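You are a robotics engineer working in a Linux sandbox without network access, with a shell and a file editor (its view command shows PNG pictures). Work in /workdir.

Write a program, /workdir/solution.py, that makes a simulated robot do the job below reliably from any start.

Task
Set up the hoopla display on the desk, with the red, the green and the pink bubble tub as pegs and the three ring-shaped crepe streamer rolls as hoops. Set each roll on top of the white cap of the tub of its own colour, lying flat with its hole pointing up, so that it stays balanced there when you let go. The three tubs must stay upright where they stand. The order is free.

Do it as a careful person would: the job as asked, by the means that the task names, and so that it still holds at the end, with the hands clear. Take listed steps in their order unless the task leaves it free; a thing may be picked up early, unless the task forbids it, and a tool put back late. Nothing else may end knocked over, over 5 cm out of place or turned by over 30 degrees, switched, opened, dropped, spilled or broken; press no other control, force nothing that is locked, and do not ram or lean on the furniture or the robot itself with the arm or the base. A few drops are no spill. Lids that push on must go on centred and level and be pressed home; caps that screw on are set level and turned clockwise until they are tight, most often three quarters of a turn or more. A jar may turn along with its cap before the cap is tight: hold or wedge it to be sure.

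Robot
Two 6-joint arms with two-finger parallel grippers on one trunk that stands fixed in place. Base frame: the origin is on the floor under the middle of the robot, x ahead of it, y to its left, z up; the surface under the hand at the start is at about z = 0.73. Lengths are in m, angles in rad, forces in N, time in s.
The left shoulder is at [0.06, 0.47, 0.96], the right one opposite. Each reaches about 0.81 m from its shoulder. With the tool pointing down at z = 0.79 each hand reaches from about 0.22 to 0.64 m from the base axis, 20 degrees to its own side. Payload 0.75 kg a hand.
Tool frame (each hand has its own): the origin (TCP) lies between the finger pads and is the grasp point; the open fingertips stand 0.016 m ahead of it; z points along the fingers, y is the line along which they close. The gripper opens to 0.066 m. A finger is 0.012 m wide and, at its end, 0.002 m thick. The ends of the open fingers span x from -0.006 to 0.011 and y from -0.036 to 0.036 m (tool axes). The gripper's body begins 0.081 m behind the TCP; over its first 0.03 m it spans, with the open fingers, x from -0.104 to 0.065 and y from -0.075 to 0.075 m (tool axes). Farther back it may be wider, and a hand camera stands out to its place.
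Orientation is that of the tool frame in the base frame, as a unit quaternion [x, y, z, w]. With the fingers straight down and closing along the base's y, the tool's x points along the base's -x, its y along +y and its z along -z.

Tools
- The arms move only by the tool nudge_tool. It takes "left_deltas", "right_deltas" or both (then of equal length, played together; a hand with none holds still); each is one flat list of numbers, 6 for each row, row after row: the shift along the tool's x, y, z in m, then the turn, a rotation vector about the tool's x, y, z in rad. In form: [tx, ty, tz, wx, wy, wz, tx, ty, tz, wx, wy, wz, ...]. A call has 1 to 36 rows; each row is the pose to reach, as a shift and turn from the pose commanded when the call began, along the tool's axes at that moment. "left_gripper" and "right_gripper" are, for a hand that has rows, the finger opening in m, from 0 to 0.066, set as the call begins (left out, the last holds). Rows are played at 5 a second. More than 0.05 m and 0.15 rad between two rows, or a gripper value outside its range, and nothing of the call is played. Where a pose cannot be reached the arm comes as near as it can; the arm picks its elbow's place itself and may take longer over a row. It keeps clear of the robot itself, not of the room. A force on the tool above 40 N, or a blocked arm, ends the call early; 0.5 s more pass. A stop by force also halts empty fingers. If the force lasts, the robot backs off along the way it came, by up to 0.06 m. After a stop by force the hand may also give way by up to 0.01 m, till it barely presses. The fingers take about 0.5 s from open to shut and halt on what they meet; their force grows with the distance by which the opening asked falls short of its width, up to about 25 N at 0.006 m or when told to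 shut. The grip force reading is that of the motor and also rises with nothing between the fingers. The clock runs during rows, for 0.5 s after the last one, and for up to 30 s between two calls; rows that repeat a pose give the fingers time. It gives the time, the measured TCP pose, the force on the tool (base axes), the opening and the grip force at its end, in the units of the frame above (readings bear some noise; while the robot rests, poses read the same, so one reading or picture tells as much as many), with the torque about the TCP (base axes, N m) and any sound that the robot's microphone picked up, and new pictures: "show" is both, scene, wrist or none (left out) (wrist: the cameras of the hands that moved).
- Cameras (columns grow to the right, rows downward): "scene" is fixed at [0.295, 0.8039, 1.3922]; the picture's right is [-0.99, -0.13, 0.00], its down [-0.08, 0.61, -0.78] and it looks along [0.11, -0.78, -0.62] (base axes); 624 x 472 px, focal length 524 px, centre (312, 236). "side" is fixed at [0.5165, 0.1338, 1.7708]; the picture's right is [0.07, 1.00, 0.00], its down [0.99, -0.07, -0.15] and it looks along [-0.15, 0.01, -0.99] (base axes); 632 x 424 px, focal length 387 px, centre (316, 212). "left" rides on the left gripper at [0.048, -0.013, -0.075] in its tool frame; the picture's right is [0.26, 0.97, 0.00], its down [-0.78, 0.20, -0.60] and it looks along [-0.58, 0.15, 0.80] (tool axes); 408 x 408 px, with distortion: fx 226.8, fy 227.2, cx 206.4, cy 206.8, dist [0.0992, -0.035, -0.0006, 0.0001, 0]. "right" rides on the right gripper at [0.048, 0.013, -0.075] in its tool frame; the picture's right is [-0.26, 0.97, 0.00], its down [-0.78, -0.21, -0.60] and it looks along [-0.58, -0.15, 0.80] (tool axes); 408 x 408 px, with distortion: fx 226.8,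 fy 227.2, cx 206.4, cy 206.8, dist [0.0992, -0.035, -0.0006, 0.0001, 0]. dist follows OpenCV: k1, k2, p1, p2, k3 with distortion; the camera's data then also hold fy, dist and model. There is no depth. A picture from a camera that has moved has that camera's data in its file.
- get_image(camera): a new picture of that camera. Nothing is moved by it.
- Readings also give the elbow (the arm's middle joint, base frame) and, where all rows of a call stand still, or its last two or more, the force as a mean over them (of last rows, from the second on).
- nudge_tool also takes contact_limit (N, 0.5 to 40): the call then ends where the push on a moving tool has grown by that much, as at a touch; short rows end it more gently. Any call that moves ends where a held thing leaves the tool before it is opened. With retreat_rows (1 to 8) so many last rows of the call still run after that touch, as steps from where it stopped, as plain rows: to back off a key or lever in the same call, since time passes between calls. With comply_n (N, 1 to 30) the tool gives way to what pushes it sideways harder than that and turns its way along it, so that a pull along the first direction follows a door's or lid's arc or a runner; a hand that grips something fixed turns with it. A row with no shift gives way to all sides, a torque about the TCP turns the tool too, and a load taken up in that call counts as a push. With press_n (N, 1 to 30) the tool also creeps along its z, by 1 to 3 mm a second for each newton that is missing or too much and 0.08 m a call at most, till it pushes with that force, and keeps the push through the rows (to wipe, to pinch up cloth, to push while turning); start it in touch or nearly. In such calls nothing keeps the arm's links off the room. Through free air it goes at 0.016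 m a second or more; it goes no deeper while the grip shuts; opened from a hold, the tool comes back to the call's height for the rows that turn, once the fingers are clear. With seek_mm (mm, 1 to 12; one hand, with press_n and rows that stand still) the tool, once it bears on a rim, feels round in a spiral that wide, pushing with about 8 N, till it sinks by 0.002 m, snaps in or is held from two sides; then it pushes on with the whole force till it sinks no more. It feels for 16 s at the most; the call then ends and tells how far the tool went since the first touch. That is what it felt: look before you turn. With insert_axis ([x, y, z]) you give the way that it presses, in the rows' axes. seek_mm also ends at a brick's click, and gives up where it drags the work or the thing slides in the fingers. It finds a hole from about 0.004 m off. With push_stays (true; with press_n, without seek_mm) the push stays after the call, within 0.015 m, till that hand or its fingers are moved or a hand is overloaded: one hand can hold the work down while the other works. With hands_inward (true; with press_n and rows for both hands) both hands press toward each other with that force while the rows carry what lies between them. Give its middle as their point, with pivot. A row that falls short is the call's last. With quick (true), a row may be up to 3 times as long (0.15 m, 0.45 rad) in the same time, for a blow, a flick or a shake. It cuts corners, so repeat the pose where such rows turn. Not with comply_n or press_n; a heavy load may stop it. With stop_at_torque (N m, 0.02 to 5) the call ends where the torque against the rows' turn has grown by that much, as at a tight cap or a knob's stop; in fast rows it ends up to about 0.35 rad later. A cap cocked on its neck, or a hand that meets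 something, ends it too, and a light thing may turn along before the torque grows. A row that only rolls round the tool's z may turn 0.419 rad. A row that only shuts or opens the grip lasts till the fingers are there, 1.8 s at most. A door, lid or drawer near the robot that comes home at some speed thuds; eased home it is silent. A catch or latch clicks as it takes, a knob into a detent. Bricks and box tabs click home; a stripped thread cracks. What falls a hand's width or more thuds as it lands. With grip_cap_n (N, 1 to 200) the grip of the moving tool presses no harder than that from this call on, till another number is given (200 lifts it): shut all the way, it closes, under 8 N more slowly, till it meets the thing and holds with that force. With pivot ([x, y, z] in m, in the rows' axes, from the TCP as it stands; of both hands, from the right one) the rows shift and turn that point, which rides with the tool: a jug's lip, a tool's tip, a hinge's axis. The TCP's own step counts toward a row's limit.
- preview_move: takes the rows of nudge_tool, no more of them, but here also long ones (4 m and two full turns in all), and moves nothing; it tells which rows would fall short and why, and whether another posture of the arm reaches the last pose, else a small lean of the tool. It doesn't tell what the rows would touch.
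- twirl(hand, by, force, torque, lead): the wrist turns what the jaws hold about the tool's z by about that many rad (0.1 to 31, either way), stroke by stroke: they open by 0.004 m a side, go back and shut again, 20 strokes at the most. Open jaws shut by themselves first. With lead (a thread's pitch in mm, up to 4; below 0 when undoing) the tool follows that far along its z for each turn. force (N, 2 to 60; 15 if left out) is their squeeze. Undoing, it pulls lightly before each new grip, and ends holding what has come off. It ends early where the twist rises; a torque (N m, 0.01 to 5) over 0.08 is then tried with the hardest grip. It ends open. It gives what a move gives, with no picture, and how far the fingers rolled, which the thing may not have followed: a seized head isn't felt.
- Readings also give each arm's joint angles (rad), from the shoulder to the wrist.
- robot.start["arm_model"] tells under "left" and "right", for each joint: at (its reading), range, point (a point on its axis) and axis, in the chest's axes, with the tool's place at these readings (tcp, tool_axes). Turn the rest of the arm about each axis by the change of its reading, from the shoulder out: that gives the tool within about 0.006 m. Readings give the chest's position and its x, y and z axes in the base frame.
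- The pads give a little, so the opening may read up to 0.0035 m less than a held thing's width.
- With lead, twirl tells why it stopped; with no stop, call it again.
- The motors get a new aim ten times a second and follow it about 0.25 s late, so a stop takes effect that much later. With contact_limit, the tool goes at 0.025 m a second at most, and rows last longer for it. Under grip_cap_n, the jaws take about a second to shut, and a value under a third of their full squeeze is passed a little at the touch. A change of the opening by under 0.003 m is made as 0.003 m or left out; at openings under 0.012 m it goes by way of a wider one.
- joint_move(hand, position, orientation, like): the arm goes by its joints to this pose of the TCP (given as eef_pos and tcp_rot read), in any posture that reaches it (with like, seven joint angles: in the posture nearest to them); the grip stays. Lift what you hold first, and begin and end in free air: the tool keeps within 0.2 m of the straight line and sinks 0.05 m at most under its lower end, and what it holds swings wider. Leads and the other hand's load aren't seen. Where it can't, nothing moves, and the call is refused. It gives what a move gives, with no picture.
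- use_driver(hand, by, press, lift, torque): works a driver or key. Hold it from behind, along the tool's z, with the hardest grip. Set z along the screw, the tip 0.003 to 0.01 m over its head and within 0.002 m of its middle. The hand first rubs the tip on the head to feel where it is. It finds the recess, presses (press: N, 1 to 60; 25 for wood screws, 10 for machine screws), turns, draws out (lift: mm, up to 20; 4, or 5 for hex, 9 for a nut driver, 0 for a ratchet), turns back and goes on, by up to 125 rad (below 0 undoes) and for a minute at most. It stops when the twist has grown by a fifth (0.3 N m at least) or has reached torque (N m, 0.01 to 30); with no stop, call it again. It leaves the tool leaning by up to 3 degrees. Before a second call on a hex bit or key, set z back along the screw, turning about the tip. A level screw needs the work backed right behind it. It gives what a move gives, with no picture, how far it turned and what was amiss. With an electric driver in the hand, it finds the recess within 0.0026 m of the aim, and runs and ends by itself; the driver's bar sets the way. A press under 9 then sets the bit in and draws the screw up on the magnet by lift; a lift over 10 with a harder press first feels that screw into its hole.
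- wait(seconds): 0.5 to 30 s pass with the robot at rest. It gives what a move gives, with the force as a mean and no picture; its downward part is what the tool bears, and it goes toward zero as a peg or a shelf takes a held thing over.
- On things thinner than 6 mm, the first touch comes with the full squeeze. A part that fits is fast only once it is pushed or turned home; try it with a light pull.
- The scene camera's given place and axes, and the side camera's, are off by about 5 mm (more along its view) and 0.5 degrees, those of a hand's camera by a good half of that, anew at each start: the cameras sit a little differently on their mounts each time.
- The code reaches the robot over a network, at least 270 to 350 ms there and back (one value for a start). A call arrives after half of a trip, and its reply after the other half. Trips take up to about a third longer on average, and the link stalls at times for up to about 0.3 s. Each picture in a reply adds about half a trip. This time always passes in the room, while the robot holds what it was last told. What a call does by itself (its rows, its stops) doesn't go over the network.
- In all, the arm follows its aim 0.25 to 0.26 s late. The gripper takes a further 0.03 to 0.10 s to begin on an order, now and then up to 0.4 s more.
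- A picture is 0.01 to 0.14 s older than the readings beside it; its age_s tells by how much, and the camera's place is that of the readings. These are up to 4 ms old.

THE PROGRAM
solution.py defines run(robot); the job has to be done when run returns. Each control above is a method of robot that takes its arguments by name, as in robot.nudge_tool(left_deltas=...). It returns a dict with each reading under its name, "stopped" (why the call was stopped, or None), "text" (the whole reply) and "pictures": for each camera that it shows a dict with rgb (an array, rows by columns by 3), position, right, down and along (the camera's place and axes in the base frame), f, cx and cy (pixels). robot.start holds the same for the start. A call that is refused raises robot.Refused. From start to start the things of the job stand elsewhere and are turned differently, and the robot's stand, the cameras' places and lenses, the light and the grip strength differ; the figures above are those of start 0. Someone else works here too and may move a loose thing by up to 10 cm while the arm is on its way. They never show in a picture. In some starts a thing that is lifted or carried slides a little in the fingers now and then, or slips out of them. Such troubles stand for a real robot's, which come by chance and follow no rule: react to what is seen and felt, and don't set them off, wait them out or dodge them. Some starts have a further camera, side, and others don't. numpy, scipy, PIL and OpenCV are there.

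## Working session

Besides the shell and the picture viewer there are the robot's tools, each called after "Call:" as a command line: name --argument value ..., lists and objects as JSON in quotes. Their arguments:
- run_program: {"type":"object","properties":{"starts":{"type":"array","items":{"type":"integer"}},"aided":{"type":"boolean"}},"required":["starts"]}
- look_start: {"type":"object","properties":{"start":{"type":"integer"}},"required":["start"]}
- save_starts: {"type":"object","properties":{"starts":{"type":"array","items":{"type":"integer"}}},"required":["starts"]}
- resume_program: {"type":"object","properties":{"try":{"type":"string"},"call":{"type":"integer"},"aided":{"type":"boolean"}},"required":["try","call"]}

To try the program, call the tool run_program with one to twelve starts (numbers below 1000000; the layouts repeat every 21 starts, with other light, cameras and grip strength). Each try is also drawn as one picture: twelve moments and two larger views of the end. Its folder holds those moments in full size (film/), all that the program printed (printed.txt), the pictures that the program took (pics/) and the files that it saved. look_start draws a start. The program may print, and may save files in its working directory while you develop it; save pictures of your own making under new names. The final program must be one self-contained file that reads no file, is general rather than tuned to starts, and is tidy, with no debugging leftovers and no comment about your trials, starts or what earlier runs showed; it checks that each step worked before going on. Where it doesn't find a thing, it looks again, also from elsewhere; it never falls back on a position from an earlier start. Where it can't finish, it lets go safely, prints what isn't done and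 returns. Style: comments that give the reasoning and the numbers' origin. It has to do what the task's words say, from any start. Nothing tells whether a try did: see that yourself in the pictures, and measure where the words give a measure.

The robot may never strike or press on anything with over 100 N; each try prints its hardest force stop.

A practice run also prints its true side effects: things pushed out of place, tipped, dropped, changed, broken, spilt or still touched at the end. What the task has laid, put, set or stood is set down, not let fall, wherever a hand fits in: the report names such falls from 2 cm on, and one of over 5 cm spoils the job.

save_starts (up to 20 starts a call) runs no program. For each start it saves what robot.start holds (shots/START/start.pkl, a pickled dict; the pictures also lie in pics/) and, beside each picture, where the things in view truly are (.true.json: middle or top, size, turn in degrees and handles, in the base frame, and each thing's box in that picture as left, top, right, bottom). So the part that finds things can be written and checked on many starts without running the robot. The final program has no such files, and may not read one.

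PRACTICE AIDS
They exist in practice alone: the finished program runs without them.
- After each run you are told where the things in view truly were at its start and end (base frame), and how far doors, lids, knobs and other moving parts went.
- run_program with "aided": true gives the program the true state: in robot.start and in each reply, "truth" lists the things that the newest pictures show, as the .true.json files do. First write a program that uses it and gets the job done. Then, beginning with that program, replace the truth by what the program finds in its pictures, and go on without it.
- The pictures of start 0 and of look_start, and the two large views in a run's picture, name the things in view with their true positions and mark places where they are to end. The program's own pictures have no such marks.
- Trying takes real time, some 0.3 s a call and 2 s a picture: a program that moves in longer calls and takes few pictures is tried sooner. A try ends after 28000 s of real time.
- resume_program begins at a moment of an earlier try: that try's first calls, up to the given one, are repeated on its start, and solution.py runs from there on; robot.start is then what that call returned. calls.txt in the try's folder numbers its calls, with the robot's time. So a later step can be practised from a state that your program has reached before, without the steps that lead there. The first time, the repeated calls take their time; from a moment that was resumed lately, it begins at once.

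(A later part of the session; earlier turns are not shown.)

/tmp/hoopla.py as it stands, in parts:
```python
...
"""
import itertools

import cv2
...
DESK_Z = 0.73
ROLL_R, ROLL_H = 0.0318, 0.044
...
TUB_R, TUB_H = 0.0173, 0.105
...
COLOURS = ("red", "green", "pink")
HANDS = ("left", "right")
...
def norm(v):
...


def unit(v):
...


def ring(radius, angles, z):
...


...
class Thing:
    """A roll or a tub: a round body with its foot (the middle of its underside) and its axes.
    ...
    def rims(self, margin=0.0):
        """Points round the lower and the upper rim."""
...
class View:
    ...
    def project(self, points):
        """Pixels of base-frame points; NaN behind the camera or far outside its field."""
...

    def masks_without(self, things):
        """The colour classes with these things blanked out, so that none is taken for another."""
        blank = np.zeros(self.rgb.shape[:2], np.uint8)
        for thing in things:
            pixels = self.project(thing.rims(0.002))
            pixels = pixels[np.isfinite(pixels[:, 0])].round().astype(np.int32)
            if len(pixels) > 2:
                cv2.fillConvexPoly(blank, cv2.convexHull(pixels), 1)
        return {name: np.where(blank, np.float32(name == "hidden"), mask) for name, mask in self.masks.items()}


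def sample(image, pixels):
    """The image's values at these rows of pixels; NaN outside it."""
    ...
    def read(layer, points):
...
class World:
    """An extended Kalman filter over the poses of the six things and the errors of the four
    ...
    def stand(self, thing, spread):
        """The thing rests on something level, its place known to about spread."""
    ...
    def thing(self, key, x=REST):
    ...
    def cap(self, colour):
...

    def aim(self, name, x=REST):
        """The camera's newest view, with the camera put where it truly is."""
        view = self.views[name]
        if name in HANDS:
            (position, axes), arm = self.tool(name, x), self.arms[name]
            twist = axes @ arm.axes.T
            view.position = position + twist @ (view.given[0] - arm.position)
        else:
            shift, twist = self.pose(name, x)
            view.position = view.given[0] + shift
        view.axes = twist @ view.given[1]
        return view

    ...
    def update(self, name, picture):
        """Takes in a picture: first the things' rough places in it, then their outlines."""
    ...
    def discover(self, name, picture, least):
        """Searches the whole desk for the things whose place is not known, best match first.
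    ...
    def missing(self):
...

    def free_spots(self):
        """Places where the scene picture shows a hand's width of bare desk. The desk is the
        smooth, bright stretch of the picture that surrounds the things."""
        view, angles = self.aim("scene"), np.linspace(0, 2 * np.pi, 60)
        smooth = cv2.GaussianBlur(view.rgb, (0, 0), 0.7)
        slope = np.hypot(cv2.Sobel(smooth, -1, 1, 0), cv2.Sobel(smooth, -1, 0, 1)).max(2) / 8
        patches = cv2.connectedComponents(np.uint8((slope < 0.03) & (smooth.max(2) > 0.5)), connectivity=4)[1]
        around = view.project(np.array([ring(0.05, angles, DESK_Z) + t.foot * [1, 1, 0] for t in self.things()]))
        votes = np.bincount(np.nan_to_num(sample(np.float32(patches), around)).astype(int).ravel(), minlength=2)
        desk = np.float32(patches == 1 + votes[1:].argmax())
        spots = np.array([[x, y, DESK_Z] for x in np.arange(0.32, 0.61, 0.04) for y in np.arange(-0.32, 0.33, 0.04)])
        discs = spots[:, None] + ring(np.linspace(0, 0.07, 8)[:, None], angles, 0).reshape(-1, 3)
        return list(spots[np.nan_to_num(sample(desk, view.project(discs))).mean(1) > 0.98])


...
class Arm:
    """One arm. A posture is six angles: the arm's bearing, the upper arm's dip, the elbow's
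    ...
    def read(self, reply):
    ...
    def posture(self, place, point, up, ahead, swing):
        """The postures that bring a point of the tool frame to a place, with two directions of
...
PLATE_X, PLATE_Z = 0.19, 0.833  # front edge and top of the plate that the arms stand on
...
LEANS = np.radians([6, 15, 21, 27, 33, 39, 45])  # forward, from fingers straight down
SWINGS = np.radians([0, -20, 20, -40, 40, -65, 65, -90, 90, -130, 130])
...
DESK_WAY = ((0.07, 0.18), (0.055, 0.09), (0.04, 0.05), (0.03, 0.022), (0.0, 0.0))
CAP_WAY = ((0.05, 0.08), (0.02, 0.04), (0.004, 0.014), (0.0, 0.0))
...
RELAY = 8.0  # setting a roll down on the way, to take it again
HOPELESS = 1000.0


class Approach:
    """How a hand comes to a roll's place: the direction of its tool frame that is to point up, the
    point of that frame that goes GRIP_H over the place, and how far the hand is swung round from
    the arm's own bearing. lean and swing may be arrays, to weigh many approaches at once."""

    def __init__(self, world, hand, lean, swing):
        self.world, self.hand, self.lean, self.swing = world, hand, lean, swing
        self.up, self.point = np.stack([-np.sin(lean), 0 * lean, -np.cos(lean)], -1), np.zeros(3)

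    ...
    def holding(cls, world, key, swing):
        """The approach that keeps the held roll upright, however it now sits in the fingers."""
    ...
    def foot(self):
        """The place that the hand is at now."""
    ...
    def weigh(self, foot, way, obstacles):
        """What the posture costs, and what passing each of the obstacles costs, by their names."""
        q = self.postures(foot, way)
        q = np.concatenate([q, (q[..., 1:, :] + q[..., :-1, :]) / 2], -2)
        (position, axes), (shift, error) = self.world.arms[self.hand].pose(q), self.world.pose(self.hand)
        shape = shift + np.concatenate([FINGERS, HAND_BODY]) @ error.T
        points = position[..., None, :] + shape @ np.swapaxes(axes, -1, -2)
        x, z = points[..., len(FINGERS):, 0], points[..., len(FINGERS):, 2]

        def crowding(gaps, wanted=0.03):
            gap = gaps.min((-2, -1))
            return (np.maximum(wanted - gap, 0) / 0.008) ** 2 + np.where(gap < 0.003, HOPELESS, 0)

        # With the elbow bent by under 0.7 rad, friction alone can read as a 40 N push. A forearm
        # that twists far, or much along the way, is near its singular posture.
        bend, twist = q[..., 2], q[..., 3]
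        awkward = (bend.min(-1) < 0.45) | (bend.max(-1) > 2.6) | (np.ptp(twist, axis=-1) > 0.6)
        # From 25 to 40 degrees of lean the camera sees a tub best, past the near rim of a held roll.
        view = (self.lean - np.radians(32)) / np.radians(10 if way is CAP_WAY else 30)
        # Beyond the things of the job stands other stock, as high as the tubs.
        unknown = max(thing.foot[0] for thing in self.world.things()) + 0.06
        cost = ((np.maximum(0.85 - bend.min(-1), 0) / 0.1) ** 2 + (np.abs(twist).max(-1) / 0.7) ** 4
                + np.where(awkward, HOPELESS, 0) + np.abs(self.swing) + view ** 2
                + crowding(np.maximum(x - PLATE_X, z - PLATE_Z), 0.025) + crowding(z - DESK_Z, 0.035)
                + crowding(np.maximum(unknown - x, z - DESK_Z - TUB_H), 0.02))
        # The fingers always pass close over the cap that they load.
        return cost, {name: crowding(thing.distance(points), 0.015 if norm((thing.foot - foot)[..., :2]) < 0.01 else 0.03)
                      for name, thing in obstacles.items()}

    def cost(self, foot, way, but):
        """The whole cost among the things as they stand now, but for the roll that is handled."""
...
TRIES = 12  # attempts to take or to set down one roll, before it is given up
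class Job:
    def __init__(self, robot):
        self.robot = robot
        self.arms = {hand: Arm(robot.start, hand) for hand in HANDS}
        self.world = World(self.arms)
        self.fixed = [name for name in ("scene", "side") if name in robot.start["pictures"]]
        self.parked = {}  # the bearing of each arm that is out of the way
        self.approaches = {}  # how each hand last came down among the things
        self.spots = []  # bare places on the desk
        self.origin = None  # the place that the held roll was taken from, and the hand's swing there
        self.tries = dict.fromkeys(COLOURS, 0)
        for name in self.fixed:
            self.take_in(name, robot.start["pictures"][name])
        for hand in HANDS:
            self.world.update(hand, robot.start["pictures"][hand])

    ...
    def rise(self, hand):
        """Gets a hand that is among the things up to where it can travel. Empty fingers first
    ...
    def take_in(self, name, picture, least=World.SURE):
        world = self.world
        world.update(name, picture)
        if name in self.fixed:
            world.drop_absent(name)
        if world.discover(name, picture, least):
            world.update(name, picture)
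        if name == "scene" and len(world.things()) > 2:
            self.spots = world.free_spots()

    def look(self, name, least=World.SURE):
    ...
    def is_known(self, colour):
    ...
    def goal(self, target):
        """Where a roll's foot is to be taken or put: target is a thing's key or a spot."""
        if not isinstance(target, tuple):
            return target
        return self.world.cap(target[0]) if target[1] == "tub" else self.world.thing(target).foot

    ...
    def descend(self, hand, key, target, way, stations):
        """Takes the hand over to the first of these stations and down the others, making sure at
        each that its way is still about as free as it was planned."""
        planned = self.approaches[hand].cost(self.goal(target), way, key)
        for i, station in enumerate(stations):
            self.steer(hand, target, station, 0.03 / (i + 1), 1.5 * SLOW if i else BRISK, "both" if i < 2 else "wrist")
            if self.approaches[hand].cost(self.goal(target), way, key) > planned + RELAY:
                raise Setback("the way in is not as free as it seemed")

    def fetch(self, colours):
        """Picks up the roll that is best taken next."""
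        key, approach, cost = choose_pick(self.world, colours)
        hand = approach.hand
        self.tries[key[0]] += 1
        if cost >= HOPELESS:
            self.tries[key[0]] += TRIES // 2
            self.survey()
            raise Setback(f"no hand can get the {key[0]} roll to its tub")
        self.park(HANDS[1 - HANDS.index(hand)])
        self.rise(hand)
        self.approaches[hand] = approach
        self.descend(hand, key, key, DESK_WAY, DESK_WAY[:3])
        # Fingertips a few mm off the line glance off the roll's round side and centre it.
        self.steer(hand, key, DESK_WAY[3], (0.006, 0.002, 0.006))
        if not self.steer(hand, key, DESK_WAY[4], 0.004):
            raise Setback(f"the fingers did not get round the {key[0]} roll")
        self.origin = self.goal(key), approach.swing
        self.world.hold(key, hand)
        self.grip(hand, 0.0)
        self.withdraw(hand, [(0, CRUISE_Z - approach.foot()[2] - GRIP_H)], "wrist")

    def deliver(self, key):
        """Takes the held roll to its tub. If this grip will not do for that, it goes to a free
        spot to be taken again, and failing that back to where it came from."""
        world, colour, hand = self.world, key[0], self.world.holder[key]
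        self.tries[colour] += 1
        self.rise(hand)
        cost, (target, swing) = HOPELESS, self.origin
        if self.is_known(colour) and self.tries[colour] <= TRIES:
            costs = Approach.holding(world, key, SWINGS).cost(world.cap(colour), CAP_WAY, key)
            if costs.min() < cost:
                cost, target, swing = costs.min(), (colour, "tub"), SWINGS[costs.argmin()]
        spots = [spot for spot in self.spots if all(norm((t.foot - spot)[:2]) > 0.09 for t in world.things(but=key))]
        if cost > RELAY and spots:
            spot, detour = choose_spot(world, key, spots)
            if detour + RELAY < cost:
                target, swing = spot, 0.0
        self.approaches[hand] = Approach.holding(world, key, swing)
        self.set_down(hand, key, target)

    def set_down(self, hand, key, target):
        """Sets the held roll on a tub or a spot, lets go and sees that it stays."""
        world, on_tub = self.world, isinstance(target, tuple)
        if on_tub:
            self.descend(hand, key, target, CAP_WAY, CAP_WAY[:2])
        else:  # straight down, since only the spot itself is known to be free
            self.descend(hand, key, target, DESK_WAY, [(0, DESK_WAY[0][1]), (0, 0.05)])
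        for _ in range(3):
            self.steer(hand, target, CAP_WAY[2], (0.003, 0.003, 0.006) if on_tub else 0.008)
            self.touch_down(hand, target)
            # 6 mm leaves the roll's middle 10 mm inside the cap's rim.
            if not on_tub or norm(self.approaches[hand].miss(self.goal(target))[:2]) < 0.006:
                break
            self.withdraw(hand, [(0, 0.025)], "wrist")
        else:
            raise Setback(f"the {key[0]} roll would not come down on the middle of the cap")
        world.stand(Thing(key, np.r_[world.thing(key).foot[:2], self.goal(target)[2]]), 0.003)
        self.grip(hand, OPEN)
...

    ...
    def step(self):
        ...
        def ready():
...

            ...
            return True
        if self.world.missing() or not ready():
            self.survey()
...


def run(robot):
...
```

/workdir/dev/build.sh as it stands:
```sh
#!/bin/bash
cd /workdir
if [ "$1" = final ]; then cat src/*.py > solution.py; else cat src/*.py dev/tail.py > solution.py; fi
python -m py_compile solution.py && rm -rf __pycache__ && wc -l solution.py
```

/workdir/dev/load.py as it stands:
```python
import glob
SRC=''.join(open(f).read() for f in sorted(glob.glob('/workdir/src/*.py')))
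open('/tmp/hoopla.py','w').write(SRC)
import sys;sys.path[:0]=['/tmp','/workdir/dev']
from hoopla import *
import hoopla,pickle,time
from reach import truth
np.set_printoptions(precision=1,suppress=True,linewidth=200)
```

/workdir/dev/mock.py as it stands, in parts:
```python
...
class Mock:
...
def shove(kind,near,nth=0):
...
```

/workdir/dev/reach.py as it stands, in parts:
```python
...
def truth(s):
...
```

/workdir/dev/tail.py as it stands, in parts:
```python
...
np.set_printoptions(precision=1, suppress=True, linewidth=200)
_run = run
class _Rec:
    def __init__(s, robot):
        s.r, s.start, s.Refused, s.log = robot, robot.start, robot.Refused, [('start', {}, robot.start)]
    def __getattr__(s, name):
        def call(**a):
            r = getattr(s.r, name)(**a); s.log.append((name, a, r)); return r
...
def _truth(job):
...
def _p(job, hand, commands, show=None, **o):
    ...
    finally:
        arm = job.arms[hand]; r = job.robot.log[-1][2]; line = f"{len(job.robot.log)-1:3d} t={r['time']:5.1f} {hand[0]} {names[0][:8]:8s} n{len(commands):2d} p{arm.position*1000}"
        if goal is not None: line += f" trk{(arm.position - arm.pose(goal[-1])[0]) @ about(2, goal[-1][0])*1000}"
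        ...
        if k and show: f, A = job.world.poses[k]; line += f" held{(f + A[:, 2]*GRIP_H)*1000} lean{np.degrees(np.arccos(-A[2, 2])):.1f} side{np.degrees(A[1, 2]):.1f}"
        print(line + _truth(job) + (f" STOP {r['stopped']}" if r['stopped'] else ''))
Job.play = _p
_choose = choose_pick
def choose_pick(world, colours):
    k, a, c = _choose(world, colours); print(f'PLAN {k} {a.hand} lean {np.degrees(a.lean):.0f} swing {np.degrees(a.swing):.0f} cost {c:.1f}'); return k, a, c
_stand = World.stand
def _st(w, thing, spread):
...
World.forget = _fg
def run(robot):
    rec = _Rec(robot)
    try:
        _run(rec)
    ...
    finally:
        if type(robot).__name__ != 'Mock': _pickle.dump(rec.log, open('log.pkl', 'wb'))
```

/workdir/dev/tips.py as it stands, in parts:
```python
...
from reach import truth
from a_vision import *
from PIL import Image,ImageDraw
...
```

```bash
cd /workdir/dev && cat > dbg.py <<'EOF'
from mock import *
_c=hoopla.choose_pick
def cp(w,c):
    k,a,x=_c(w,c);print('PLAN',k,a.hand,np.degrees(a.lean).round(),np.degrees(a.swing).round(),round(x,1),w.thing(k).foot*1000);return k,a,x
hoopla.choose_pick=cp
_s=Job.set_down
def sd(j,h,k,t):
    a=j.approaches[h];w=j.world
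    print('  SET',h,t if isinstance(t,tuple) else t*1000,np.degrees(a.lean).round(),np.degrees(a.swing).round(),'direct',Approach.holding(w,k,SWINGS).cost(w.cap(k[0]),CAP_WAY,k).round(1) if j.is_known(k[0]) else '', 'spots',len(j.spots))
    if not isinstance(t,tuple) and j.is_known(k[0]):
        for hh in HANDS: print('     ',hh,'place by lean',Approach(w,hh,LEANS[:,None],SWINGS).cost(w.cap(k[0]),CAP_WAY,k).min(1).round(1),'pick there',Approach(w,hh,LEANS,0.0).cost(t,DESK_WAY,k).round(1))
    _s(j,h,k,t)
    print('  gaps',{k if isinstance(k,str) else k[0][0]+k[1][0]:round(v*1000) for k,v in j.robot.mingap.items()})
Job.set_down=sd
hoopla.TRIES=int(sys.argv[3]) if len(sys.argv)>3 else 12
ev={'-':lambda:[],'roll':lambda:[shove('roll',.1)],'tub':lambda:[shove('tub',.12)],'slip':lambda:[slip],'slide':lambda:[slide]*3}[sys.argv[1]]
n=int(sys.argv[2]);m=Mock(n,ev(),side=n%2==0)
print({k[0][0]+k[1][0]:(T.foot[:2]*1000).round() for k,T in m.T.items()});run(m)
EOF
(python dbg.py - 11 5 > /tmp/m1.txt 2>&1 & python dbg.py - 6 > /tmp/m2.txt 2>&1; wait); cat /tmp/m1.txt /tmp/m2.txt
```

```text
{'rr': array([475., 110.]), 'rt': array([374.,  58.]), 'gr': array([295., -12.]), 'gt': array([581.,  75.]), 'pr': array([ 363., -122.]), 'pt': array([ 617., -179.])}
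PLAN ('pink', 'roll') right 33.0 0.0 0.0 [ 358.8 -121.2  730.1]
  SET right ('pink', 'tub') 33.0 0.0 direct [   0.     0.4    0.4    1.     0.9   14.7    2.3 1075.8 1074.2 1074.7 1074.8] spots 27
  gaps {'rr': 173, 'rt': 118, 'gr': 56, 'gt': 199, 'pr': 14, 'pt': 17, 'plate': 38, 'arm': 171}
PLAN ('green', 'roll') right 21.0 40.0 8.9 [292.  -11.2 730. ]
  SET right [480. -80. 730.] 22.0 0.0 direct [1073.3 1073.7 1073.7 1074.1 1074.  1074.5 1074.5 1075.  1075.  1075.6 1075.6] spots 27
      left place by lean [1079.  1075.1 1024.1    4.4    0.     0.5    1.7] pick there [1077.8 1072.6 1072.4 1072.5   17.3    9.  1012.4]
      right place by lean [1079.  1075.1 1073.5 1072.5 1072.3 1072.7 1073.9] pick there [0.8 0.3 0.1 0.  0.  0.1 0.8]
  gaps {'rr': 123, 'rt': 34, 'gr': 24, 'gt': 106, 'pr': 14, 'pt': 17, 'plate': 30, 'arm': 171}
PLAN ('red', 'roll') left 27.0 -20.0 1.3 [472.2 110.8 729.8]
  SET left ('red', 'tub') 27.0 0.0 direct [   0.3    0.6    0.6    1.1    1.1    1.6    1.6    2.     2.  1074.9 1074.9] spots 27
  gaps {'rr': 25, 'rt': 18, 'gr': 24, 'gt': 56, 'pr': 14, 'pt': 17, 'plate': 30, 'arm': 171}
PLAN ('green', 'roll') right 33.0 0.0 8.1 [480.6 -78.8 730. ]
  SET right [ 360. -320.  730.] 34.0 0.0 direct [1072.3 1072.6 1072.6 1073.1 1073.  1074.6 1073.6 1075.  1074.2 1074.7 1074.8] spots 27
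      left place by lean [1079.  1075.1 1023.9    4.4    0.1    0.5    1.7] pick there [1080.4 1075.9 1075.2 1074.1 1073.4 1073.5 1073. ]
      right place by lean [1079.  1075.1 1073.5 1072.5 1072.3 1072.7 1073.9] pick there [   0.8    0.3    0.1    0.     0.  1000.1 1003.5]
  gaps {'rr': 25, 'rt': 18, 'gr': 24, 'gt': 56, 'pr': 14, 'pt': 17, 'plate': 21, 'arm': 171}
PLAN ('green', 'roll') right 33.0 0.0 8.0 [ 361.5 -318.3  730. ]
  SET right [ 360. -320.  730.] 32.0 0.0 direct [1072.3 1072.6 1072.6 1073.  1073.  1074.2 1073.6 1074.3 1074.1 1074.6 1074.7] spots 27
      left place by lean [1079.  1075.1 1023.5    4.3    0.     0.5    1.7] pick there [1080.4 1075.9 1075.2 1074.1 1073.4 1073.5 1073. ]
      right place by lean [1079.  1075.1 1073.5 1072.5 1072.3 1072.7 1073.9] pick there [   0.8    0.3    0.1    0.     0.     0.1 1003.5]
  gaps {'rr': 25, 'rt': 18, 'gr': 24, 'gt': 56, 'pr': 14, 'pt': 17, 'plate': 12, 'arm': 171}
Not done: no roll on the tub in green.
{'rr': array([624., 119.]), 'rt': array([ 486., -110.]), 'gr': array([378., -52.]), 'gt': array([521., -50.]), 'pr': array([ 591., -435.]), 'pt': array([ 641., -170.])}
PLAN ('green', 'roll') right 33.0 0.0 0.0 [377.3 -50.8 730. ]
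  SET right ('green', 'tub') 33.0 0.0 direct [   0.     0.5    0.4    1.2    1.2    5.     2.  1081.  1075.3 2087.7 1074.9] spots 59
  gaps {'rr': 147, 'rt': 21, 'gr': 23, 'gt': 18, 'pr': 281, 'pt': 108, 'plate': 49, 'arm': 224}
PLAN ('pink', 'roll') right 33.0 0.0 0.0 [ 586.  -433.5  730. ]
  SET right ('pink', 'tub') 33.0 0.0 direct [   0.     0.4    0.4    1.9    1.1 1042.    14.9 1075.8 1075.5 1074.9 1074.9] spots 59
  gaps {'rr': 147, 'rt': 21, 'gr': 23, 'gt': 18, 'pr': 24, 'pt': 16, 'plate': 49, 'arm': 224}
PLAN ('red', 'roll') left 33.0 0.0 8.6 [620.1 121.  729.8]
  SET left [360.  80. 730.] 32.0 0.0 direct [2101.9 2105.6 2102.3 2105.2 2087.4 2097.1 1073.7 2085.8 1074.3 1074.8 1074.8] spots 59
      left place by lean [1079.4 1075.8 1074.4 1073.8 1073.8 1074.6 1050.1] pick there [0.8 0.3 0.1 0.  0.  0.1 0.8]
      right place by lean [6.8 3.  1.4 0.6 0.6 1.2 2.6] pick there [1016.8    0.8    0.1    0.     0.     0.1    0.8]
  gaps {'rr': 26, 'rt': 21, 'gr': 23, 'gt': 18, 'pr': 24, 'pt': 16, 'plate': 35, 'arm': 224}
PLAN ('red', 'roll') right 33.0 0.0 0.7 [360.9  79.9 730. ]
  SET right ('red', 'tub') 33.0 0.0 direct [   0.4    4.4    0.6   11.6    1.9 1023.     6.8 1024.2 1016.2 2091.9 2092.2] spots 59
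  gaps {'rr': 21, 'rt': 17, 'gr': 6, 'gt': 18, 'pr': 24, 'pt': 16, 'plate': 35, 'arm': 147}
All three rolls stand on their tubs.
```

```bash
cd /workdir && python -c "
import cv2,numpy as np
cv2.imwrite('m.png',np.vstack([np.hstack([cv2.resize(cv2.imread(f'shots/{s}/pics/000_{c}.png'),(624,440)) for c in('scene','side')]) for s in(11,6)]))"
```

```text
(no output)
```

View /workdir/m.png

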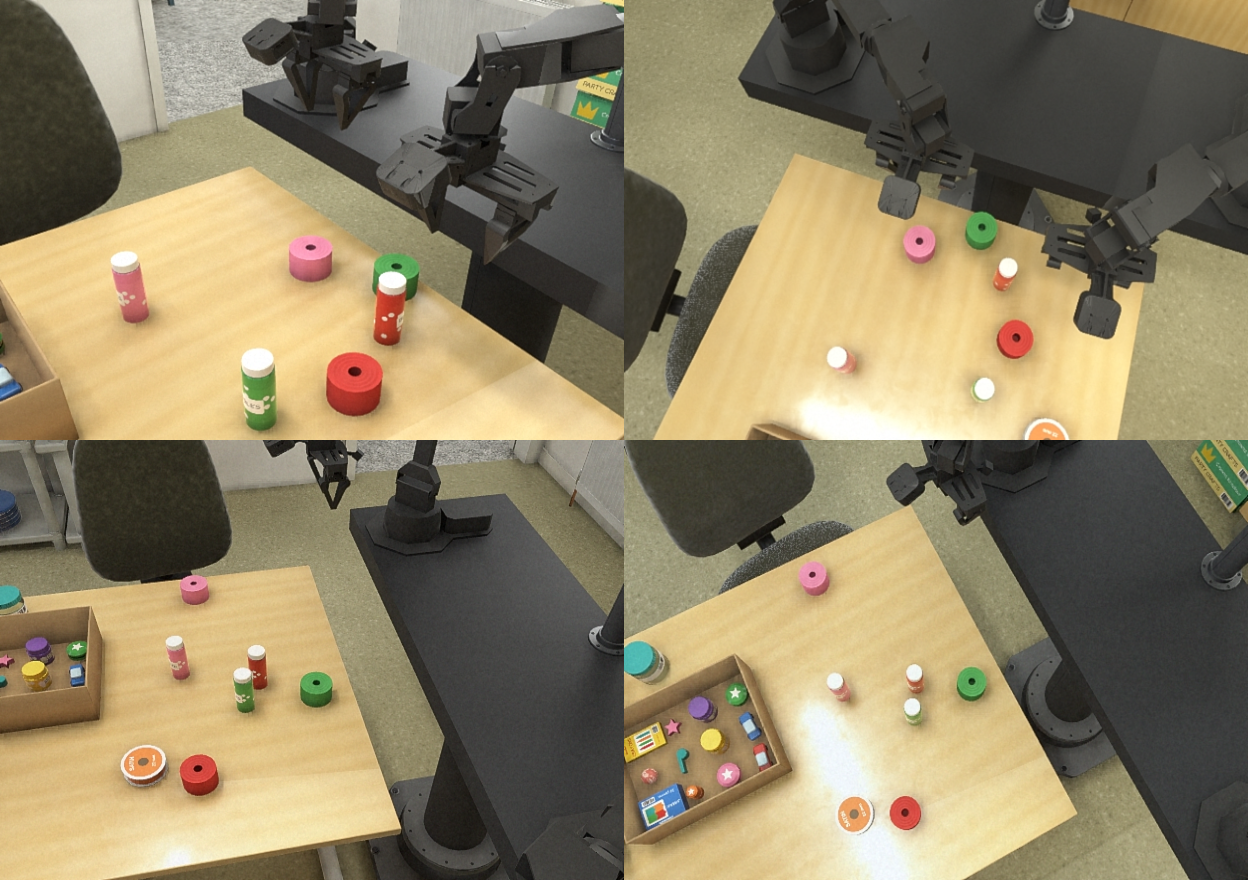

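```bash
cd /workdir && python - <<'EOF'
def sub(path, old, new):
    s=open(path).read(); assert s.count(old)==1,(path,old,s.count(old)); open(path,'w').write(s.replace(old,new))
A,B,C,D,E=['src/'+n+'.py' for n in('a_vision','b_world','c_arm','d_plan','e_job')]
sub(A,'import itertools\n','import functools\nimport itertools\n')
sub(A,'''    def masks_without(self, things):
        """The colour classes with these things blanked out, so that none is taken for another."""
        blank = np.zeros(self.rgb.shape[:2], np.uint8)
        for thing in things:
            pixels = self.project(thing.rims(0.002))
            pixels = pixels[np.isfinite(pixels[:, 0])].round().astype(np.int32)
            if len(pixels) > 2:
                cv2.fillConvexPoly(blank, cv2.convexHull(pixels), 1)
        return {''','''    def silhouettes(self, things, margin):
        covered = np.zeros(self.rgb.shape[:2], np.uint8)
        for thing in things:
            pixels = self.project(thing.rims(margin))
            pixels = pixels[np.isfinite(pixels[:, 0])].round().astype(np.int32)
            if len(pixels) > 2:
                cv2.fillConvexPoly(covered, cv2.convexHull(pixels), 1)
        return covered > 0

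    def masks_without(self, things):
        """The colour classes with these things blanked out, so that none is taken for another."""
        blank = self.silhouettes(things, 0.002)
        return {''')
sub(B,'''    def aim(self, name, x=REST):''','''    def seat(self, colour):
        """Where on its cap a roll goes: on the middle, or up to 3 mm off it, away from a tub so
        near that the two rolls would be under 12 mm apart."""
        cap = self.cap(colour)
        aways = [cap - self.cap(other) for other in COLOURS if other != colour and (other, "tub") in self.poses]
        return cap + sum(unit(away) * np.clip(ROLL_R + 0.006 - norm(away) / 2, 0, 0.003) for away in aways)

    def aim(self, name, x=REST):''')
s=open(B).read()
s=s[:s.index('    def free_spots(')]+'''    def free_spots(self):
        """Places between the arms where the scene picture shows nothing but desk, or things of the
        job, for 6 cm around. The desk is the smooth, bright stretch that surrounds those things."""
        view, things, angles = self.aim("scene"), self.things(), np.linspace(0, 2 * np.pi, 60)
        smooth = cv2.GaussianBlur(view.rgb, (0, 0), 0.7)
        slope = np.hypot(cv2.Sobel(smooth, -1, 1, 0), cv2.Sobel(smooth, -1, 0, 1)).max(2) / 8
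        patches = cv2.connectedComponents(np.uint8((slope < 0.03) & (smooth.max(2) > 0.5)), connectivity=4)[1]
        around = view.project(np.array([ring(0.05, angles, DESK_Z) + thing.foot * [1, 1, 0] for thing in things]))
        votes = np.bincount(np.nan_to_num(sample(np.float32(patches), around)).astype(int).ravel(), minlength=2)
        desk = np.float32((patches == 1 + votes[1:].argmax()) | view.silhouettes(things, 0.012))
        spots = np.array([[x, y, DESK_Z] for x in np.linspace(0.3, 0.54, 9) for y in np.linspace(-0.15, 0.15, 11)])
        discs = spots[:, None] + ring(np.linspace(0, 0.06, 8)[:, None], angles, 0).reshape(-1, 3)
        return spots[np.nan_to_num(sample(desk, view.project(discs))).mean(1) > 0.98]
'''
open(B,'w').write(s)

sub(D,'''HOPELESS = 1000.0
''','''HOPELESS = 100.0  # such as passing 3 mm from a thing
''')
s=open(D).read()
i,j=s.index('        def crowding('),s.index('        # The fingers always pass')
s=s[:i]+'''        def crowding(gaps, wanted=0.03):
            gap = gaps.min((-2, -1))
            return excess(wanted - gap, 0.008) + excess(0.008 - gap, 0.0005)

        # With the elbow bent by under 0.6 rad, friction alone can read as a 40 N push. A forearm
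        # that twists far, or much along the way, is near its singular posture.
        bend, twist = q[..., 2], q[..., 3]
        awkward = (excess(0.85 - bend.min(-1), 0.1) + excess(0.55 - bend.min(-1), 0.01) + excess(bend.max(-1) - 2.5, 0.01)
                   + (np.abs(twist).max(-1) / 0.7) ** 4 + excess(np.ptp(twist, axis=-1) - 0.4, 0.02))
        # From 25 to 40 degrees of lean the camera sees a tub best, past the near rim of a held roll.
        view = (self.lean - np.radians(32)) / np.radians(10 if way is CAP_WAY else 30)
        # Beyond the things of the job stands other stock, as high as the tubs.
        unknown = max(thing.foot[0] for thing in self.world.things()) + 0.06
        cost = (awkward + np.abs(self.swing) + view ** 2
                + crowding(np.maximum(x - PLATE_X, z - PLATE_Z), 0.025) + crowding(z - DESK_Z, 0.035)
                + crowding(np.maximum(unknown - x, z - DESK_Z - TUB_H), 0.02))
'''+s[j:]
s=s.replace('''class Approach:''','''def excess(amount, scale):
    return (np.maximum(amount, 0) / scale) ** 2


class Approach:''')
s=s[:s.index('def choose_pick(')]+'''def plan(world, colours, spots):
    """The first step of the best order: the roll's key, the approach to it, where it goes (its
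    tub's key, or a spot if no one grip gets it to the tub well) and the cost. A roll is set down
    with the hand and the lean that took it, and is in the way both on the desk and on its tub."""
    obstacles = {thing.key: thing for thing in world.things()}
    obstacles.update({(colour, "placed"): Thing((colour, "roll"), world.seat(colour)) for colour in colours})

    @functools.cache
    def table(hand, place):
        if place != "spots":
            way = CAP_WAY if place[1] == "placed" else DESK_WAY
            return Approach(world, hand, LEANS[:, None], SWINGS).weigh(obstacles[place].foot, way, obstacles)
        cost, passing = Approach(world, hand, LEANS[:, None], 0.0).weigh(spots, DESK_WAY, obstacles)
        for name, thing in obstacles.items():  # the roll itself wants 2 cm of room there
            room = np.hypot(*(spots - thing.foot).T[:2]) - ROLL_R - thing.radius
            passing[name] = passing[name] + excess(0.02 - room, 0.001)
        return cost, passing

    def totals(colour, before):
        """The costs by hand, lean, swing at the pick, and target: the tub, then the spots."""
        absent = {(c, "roll" if c in before else "placed") for c in colours} | {(colour, "roll")}

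        def costs(place):
            return np.array([cost + sum(passing[name] for name in passing if name not in absent)
                             for cost, passing in (table(hand, place) for hand in HANDS)])

        pick, onward = costs((colour, "roll")), costs((colour, "placed")).min(2, keepdims=True)
        if (pick + onward).min() > RELAY and len(spots):
            rest = costs("spots")
            onward = np.concatenate([onward, RELAY + rest + (rest + onward).min((0, 1))], 2)
        return pick[..., None] + onward[:, :, None]

    def order_cost(order):  # a roll that is hopeless anyway comes last, and does not sway the rest
        return sum(min(totals(colour, order[:i]).min(), 2 * HOPELESS) * 0.99 ** i for i, colour in enumerate(order))

    colour = min(itertools.permutations(colours), key=order_cost)[0]
    total = totals(colour, ())
    hand, lean, swing, target = np.unravel_index(total.argmin(), total.shape)
    return ((colour, "roll"), Approach(world, HANDS[hand], LEANS[lean], SWINGS[swing]),
            spots[target - 1] if target else (colour, "tub"), total.min())
'''
open(D,'w').write(s)

sub(E,'''        self.spots = []  # bare places on the desk
        self.origin = None  # the place that the held roll was taken from, and the hand's swing there
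''','''        self.spots = None  # free places on the desk, from the last survey
        self.origin = self.target = None  # where the held roll came from, with what swing, and where it goes
''')
sub(E,'''        if name == "scene" and len(world.things()) > 2:
            self.spots = world.free_spots()
''','')
sub(E,'''            for name in self.fixed:
                self.look(name)
''','''            for name in self.fixed:
                self.look(name)
            self.spots = self.world.free_spots() if self.world.things() else np.zeros((0, 3))
''')
sub(E,'''        return self.world.cap(target[0]) if''','''        return self.world.seat(target[0]) if''')
sub(E,'''> planned + RELAY:''','''> 2 * planned + RELAY:''')
sub(E,'''        key, approach, cost = choose_pick(self.world, colours)
''','''        key, approach, self.target, cost = plan(self.world, colours, self.spots)
''')
s=open(E).read()
i,j=s.index('    def deliver('),s.index('    def set_down(')
s=s[:i]+'''    def deliver(self, key):
        """Takes the held roll to its target. If that can no longer be done with this grip, the
        roll goes back to where it came from."""
        world, colour, hand = self.world, key[0], self.world.holder[key]
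        self.tries[colour] += 1
        self.rise(hand)
        target, swing = self.origin
        if self.is_known(colour) and self.tries[colour] <= TRIES:
            way = CAP_WAY if isinstance(self.target, tuple) else DESK_WAY
            costs = Approach.holding(world, key, SWINGS).cost(self.goal(self.target), way, key)
            if costs.min() < 1.5 * HOPELESS:  # some leeway, or a marginal plan would be tried for ever
                target, swing = self.target, SWINGS[costs.argmin()]
        self.approaches[hand] = Approach.holding(world, key, swing)
        self.set_down(hand, key, target)

'''+s[j:]
s=s.replace("if self.world.missing() or not ready():","if self.spots is None or self.world.missing() or not ready():")
open(E,'w').write(s)

s=open('dev/tail.py').read()
i,j=s.index('_choose = choose_pick'),s.index('_stand = World.stand')
s=s[:i]+'''_choose = plan
def plan(world, colours, spots):
    k, a, t, c = _choose(world, colours, spots); print(f'PLAN {k} {a.hand} lean {np.degrees(a.lean):.0f} swing {np.degrees(a.swing):.0f} to {t if isinstance(t, tuple) else t*1000} cost {c:.1f} spots {len(spots)}'); return k, a, t, c
'''+s[j:]
open('dev/tail.py','w').write(s)
EOF
cd dev && cat > t_plan.py <<'EOF'
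"""Plans only: teleports rolls as planned, on the real start pictures' spots."""
from load import *
import copy
def sim(n,shove=None,rng=None):
    d,o=truth(n);arms={h:Arm(d,h) for h in HANDS};w=World(arms)
    w.update('scene',d['pictures']['scene']);w.discover('scene',d['pictures']['scene'],.55);w.update('scene',d['pictures']['scene'])
    for (k,c),xy in o.items():
        if (c,k) not in w.poses: w.stand(Thing((c,k),np.r_[xy,DESK_Z]),.01)
    spots=w.free_spots()
    if shove:
        key=rng.choice([k for k in w.KEYS if k[1]==shove]);key=tuple(map(str,key));T=w.thing(key)
        for _ in range(200):
            a=rng.uniform(0,7);f=T.foot+rng.uniform(.04,.1)*np.array([np.cos(a),np.sin(a),0])
            if .27<f[0]<.72 and abs(f[1])<.46 and all(norm((f-U.foot)[:2])>U.radius+T.radius+.015 for U in w.things(key)): w.stand(Thing(key,f),.01);break
    left=list(COLOURS);out=[];worst=0
    for _ in range(7):
        if not left:break
        k,a,t,c=plan(w,left,spots);worst=max(worst,c)
        out.append(f"{k[0][0]}:{a.hand[0]}{np.degrees(a.lean):.0f}/{np.degrees(a.swing):.0f}{'' if isinstance(t,tuple) else '>'+str((t[:2]*100).round())}={c:.1f}")
        if c>=HOPELESS: left.remove(k[0]);out[-1]+='!!';continue
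        w.stand(Thing(k,w.seat(k[0]) if isinstance(t,tuple) else t),.01)
        if isinstance(t,tuple): left.remove(k[0])
    tubs=[w.cap(c) for c in COLOURS]
    return worst,f"{n} spots {len(spots)} tubgap {min(norm(a-b) for a,b in itertools.combinations(tubs,2))*1000:.0f} "+' '.join(out)+(f' {key} {f[:2]*1000}' if shove else '')
if __name__=='__main__':
    if sys.argv[1]=='-':
        for n in range(21): t0=time.time();print(sim(n)[1],round(time.time()-t0,1),flush=True)
    else:
        rng=np.random.default_rng(int(sys.argv[2]));W=[]
        for r in range(int(sys.argv[3])):
            for n in range(21):
                c,s=sim(n,sys.argv[1],rng);W.append(c)
                if c>30:print(s,flush=True)
        print(np.percentile(W,[50,80,90,95]),(np.array(W)>=HOPELESS).mean())
EOF
python t_plan.py -
```

```text
0 spots 93 tubgap 193 r:l27/0=1.3 g:l45/0=3.2 p:r33/0>[36. -9.]=8.0 p:l33/0=0.0 6.0
1 spots 87 tubgap 151 g:l27/0=0.3 r:l33/0=0.0 p:r33/0=0.0 1.9
2 spots 88 tubgap 228 p:r33/0=0.0 r:l27/-40=1.2 g:r45/0=3.0 1.8
3 spots 74 tubgap 118 p:r33/0=0.0 g:r27/0=0.6 r:l33/-130=2.5 1.8
4 spots 76 tubgap 164 g:l33/0=0.0 p:r33/0=0.0 r:l27/-65=2.1 1.8
5 spots 88 tubgap 122 g:l27/130=3.0 r:l27/40=1.3 p:r39/0=0.5 1.8
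6 spots 66 tubgap 70 g:r33/0=0.0 p:r33/0=0.0 r:l39/0>[39. -9.]=8.5 r:r33/0=0.4 4.7
7 spots 89 tubgap 126 r:l33/0=0.0 g:r45/0=4.4 p:r33/130=2.5 4.5
8 spots 99 tubgap 318 g:l33/0=0.0 r:l33/0=0.0 p:r21/20=1.8 1.7
9 spots 88 tubgap 92 r:l33/0=0.0 g:r45/0=2.5 p:r33/0=0.0 4.5
10 spots 87 tubgap 214 p:r33/0=0.0 g:r33/40=4.2 r:l33/0=0.0 1.9
11 spots 86 tubgap 209 p:r33/0=0.0 g:r21/40>[ 33. -12.]=9.2 g:l33/0=0.0 r:l27/-40=1.5 4.9
12 spots 85 tubgap 105 p:r27/0=0.3 r:r45/0=4.9 g:r39/0=1.0 1.7
13 spots 88 tubgap 73 r:r33/0=0.0 g:r21/0=1.9 p:r33/0=1.3 1.8
14 spots 88 tubgap 173 p:r39/0=2.2 g:r33/0=0.0 r:l27/65=2.0 1.8
15 spots 84 tubgap 108 g:l33/0=0.4 p:l45/0=3.5 r:l33/0=0.0 4.5
16 spots 63 tubgap 174 r:l21/130=4.2 g:l21/40=3.6 p:r27/90=3.3 1.8
17 spots 76 tubgap 225 r:l33/0=0.0 g:r33/0=0.2 p:r33/130=2.7 1.7
18 spots 99 tubgap 195 p:r33/0=0.0 g:l39/0=1.1 r:l27/-20=1.5 1.7
19 spots 90 tubgap 162 r:r33/0=0.0 p:r33/0=0.0 g:r33/0=0.0 1.6
20 spots 70 tubgap 260 r:l33/0=0.0 p:r33/0=0.0 g:r39/0=0.5 1.6
```

```bash
cd /workdir && python - <<'EOF'
s=open('dev/tail.py').read()
s=s.replace("_run = run\n","""_run = run
_lines = []
_print = print
def _log(t): _lines.append(t)
def print(t): _lines.append(t); _print(t)
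""")
s=s.replace("        print(line + _truth(job)","        _log(line + _truth(job)")
s=s.replace("_pickle.dump(rec.log, open('log.pkl', 'wb'))","_pickle.dump(rec.log, open('log.pkl', 'wb')); open('log.txt', 'w').write('\\n'.join(_lines) + '\\n')")
s=s.replace("r = job.robot.log[-1][2]; line","r = job.robot.log[-1][2]; line")
s=s.replace("def run(robot):\n    rec","def run(robot):\n    _lines.clear()\n    rec")
open('dev/tail.py','w').write(s)
EOF
dev/build.sh; cd dev; (python mock.py - 11 6 > /tmp/m1.txt 2>&1 & python mock.py slip 0 5 > /tmp/m2.txt 2>&1; wait); cat /tmp/m1.txt /tmp/m2.txt; (nohup python t_plan.py roll 1 6 > /tmp/p1.txt 2>&1 &)
```

```text
1099 solution.py
All three rolls stand on their tubs.
11 [2.9, 2.3, 0.5] calls 72 pics 73 t 202 gap (14, "('pink', 'roll')") 42
    pink let go -0.3 mm over tub, off 0.5, tilt 0.7; green let go -0.3 mm over desk, off 0.0, tilt 0.7; green let go -0.1 mm over tub, off 2.3, tilt 0.2; red let go -0.3 mm over tub, off 2.9, tilt 0.6
All three rolls stand on their tubs.
6 [3.0, 4.9, 2.0] calls 73 pics 74 t 203 gap (13, "('green', 'roll')") 34
    green let go -0.4 mm over tub, off 4.9, tilt 0.8; pink let go -0.3 mm over tub, off 2.0, tilt 0.6; red let go -0.1 mm over desk, off 0.0, tilt 0.3; red let go -0.3 mm over tub, off 3.0, tilt 0.5
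Planning anew: the red roll is not in the fingers.
Planning anew: no hand can get the red roll to its tub.
Planning anew: no hand can get the red roll to its tub.
Not done: no roll on the tub in red.
0 [115.6, 3.4, 1.7] calls 64 pics 75 t 185 gap (17, "('green', 'tub')") 39
    red let go 187.7 mm over desk, off 0.0, tilt 0.4; green let go -0.1 mm over tub, off 3.4, tilt 0.2; pink let go -0.5 mm over desk, off 0.0, tilt 0.9; pink let go 0.0 mm over tub, off 1.7, tilt 0.7
Planning anew: the green roll is not in the fingers.
All three rolls stand on their tubs.
5 [2.3, 3.9, 3.6] calls 69 pics 67 t 193 gap (15, "('pink', 'tub')") 32
    green let go 155.3 mm over desk, off 0.0, tilt 16.4; green let go -0.4 mm over tub, off 3.9, tilt 0.8; red let go -0.3 mm over tub, off 2.3, tilt 0.5; pink let go 1.6 mm over tub, off 3.6, tilt 0.6
```

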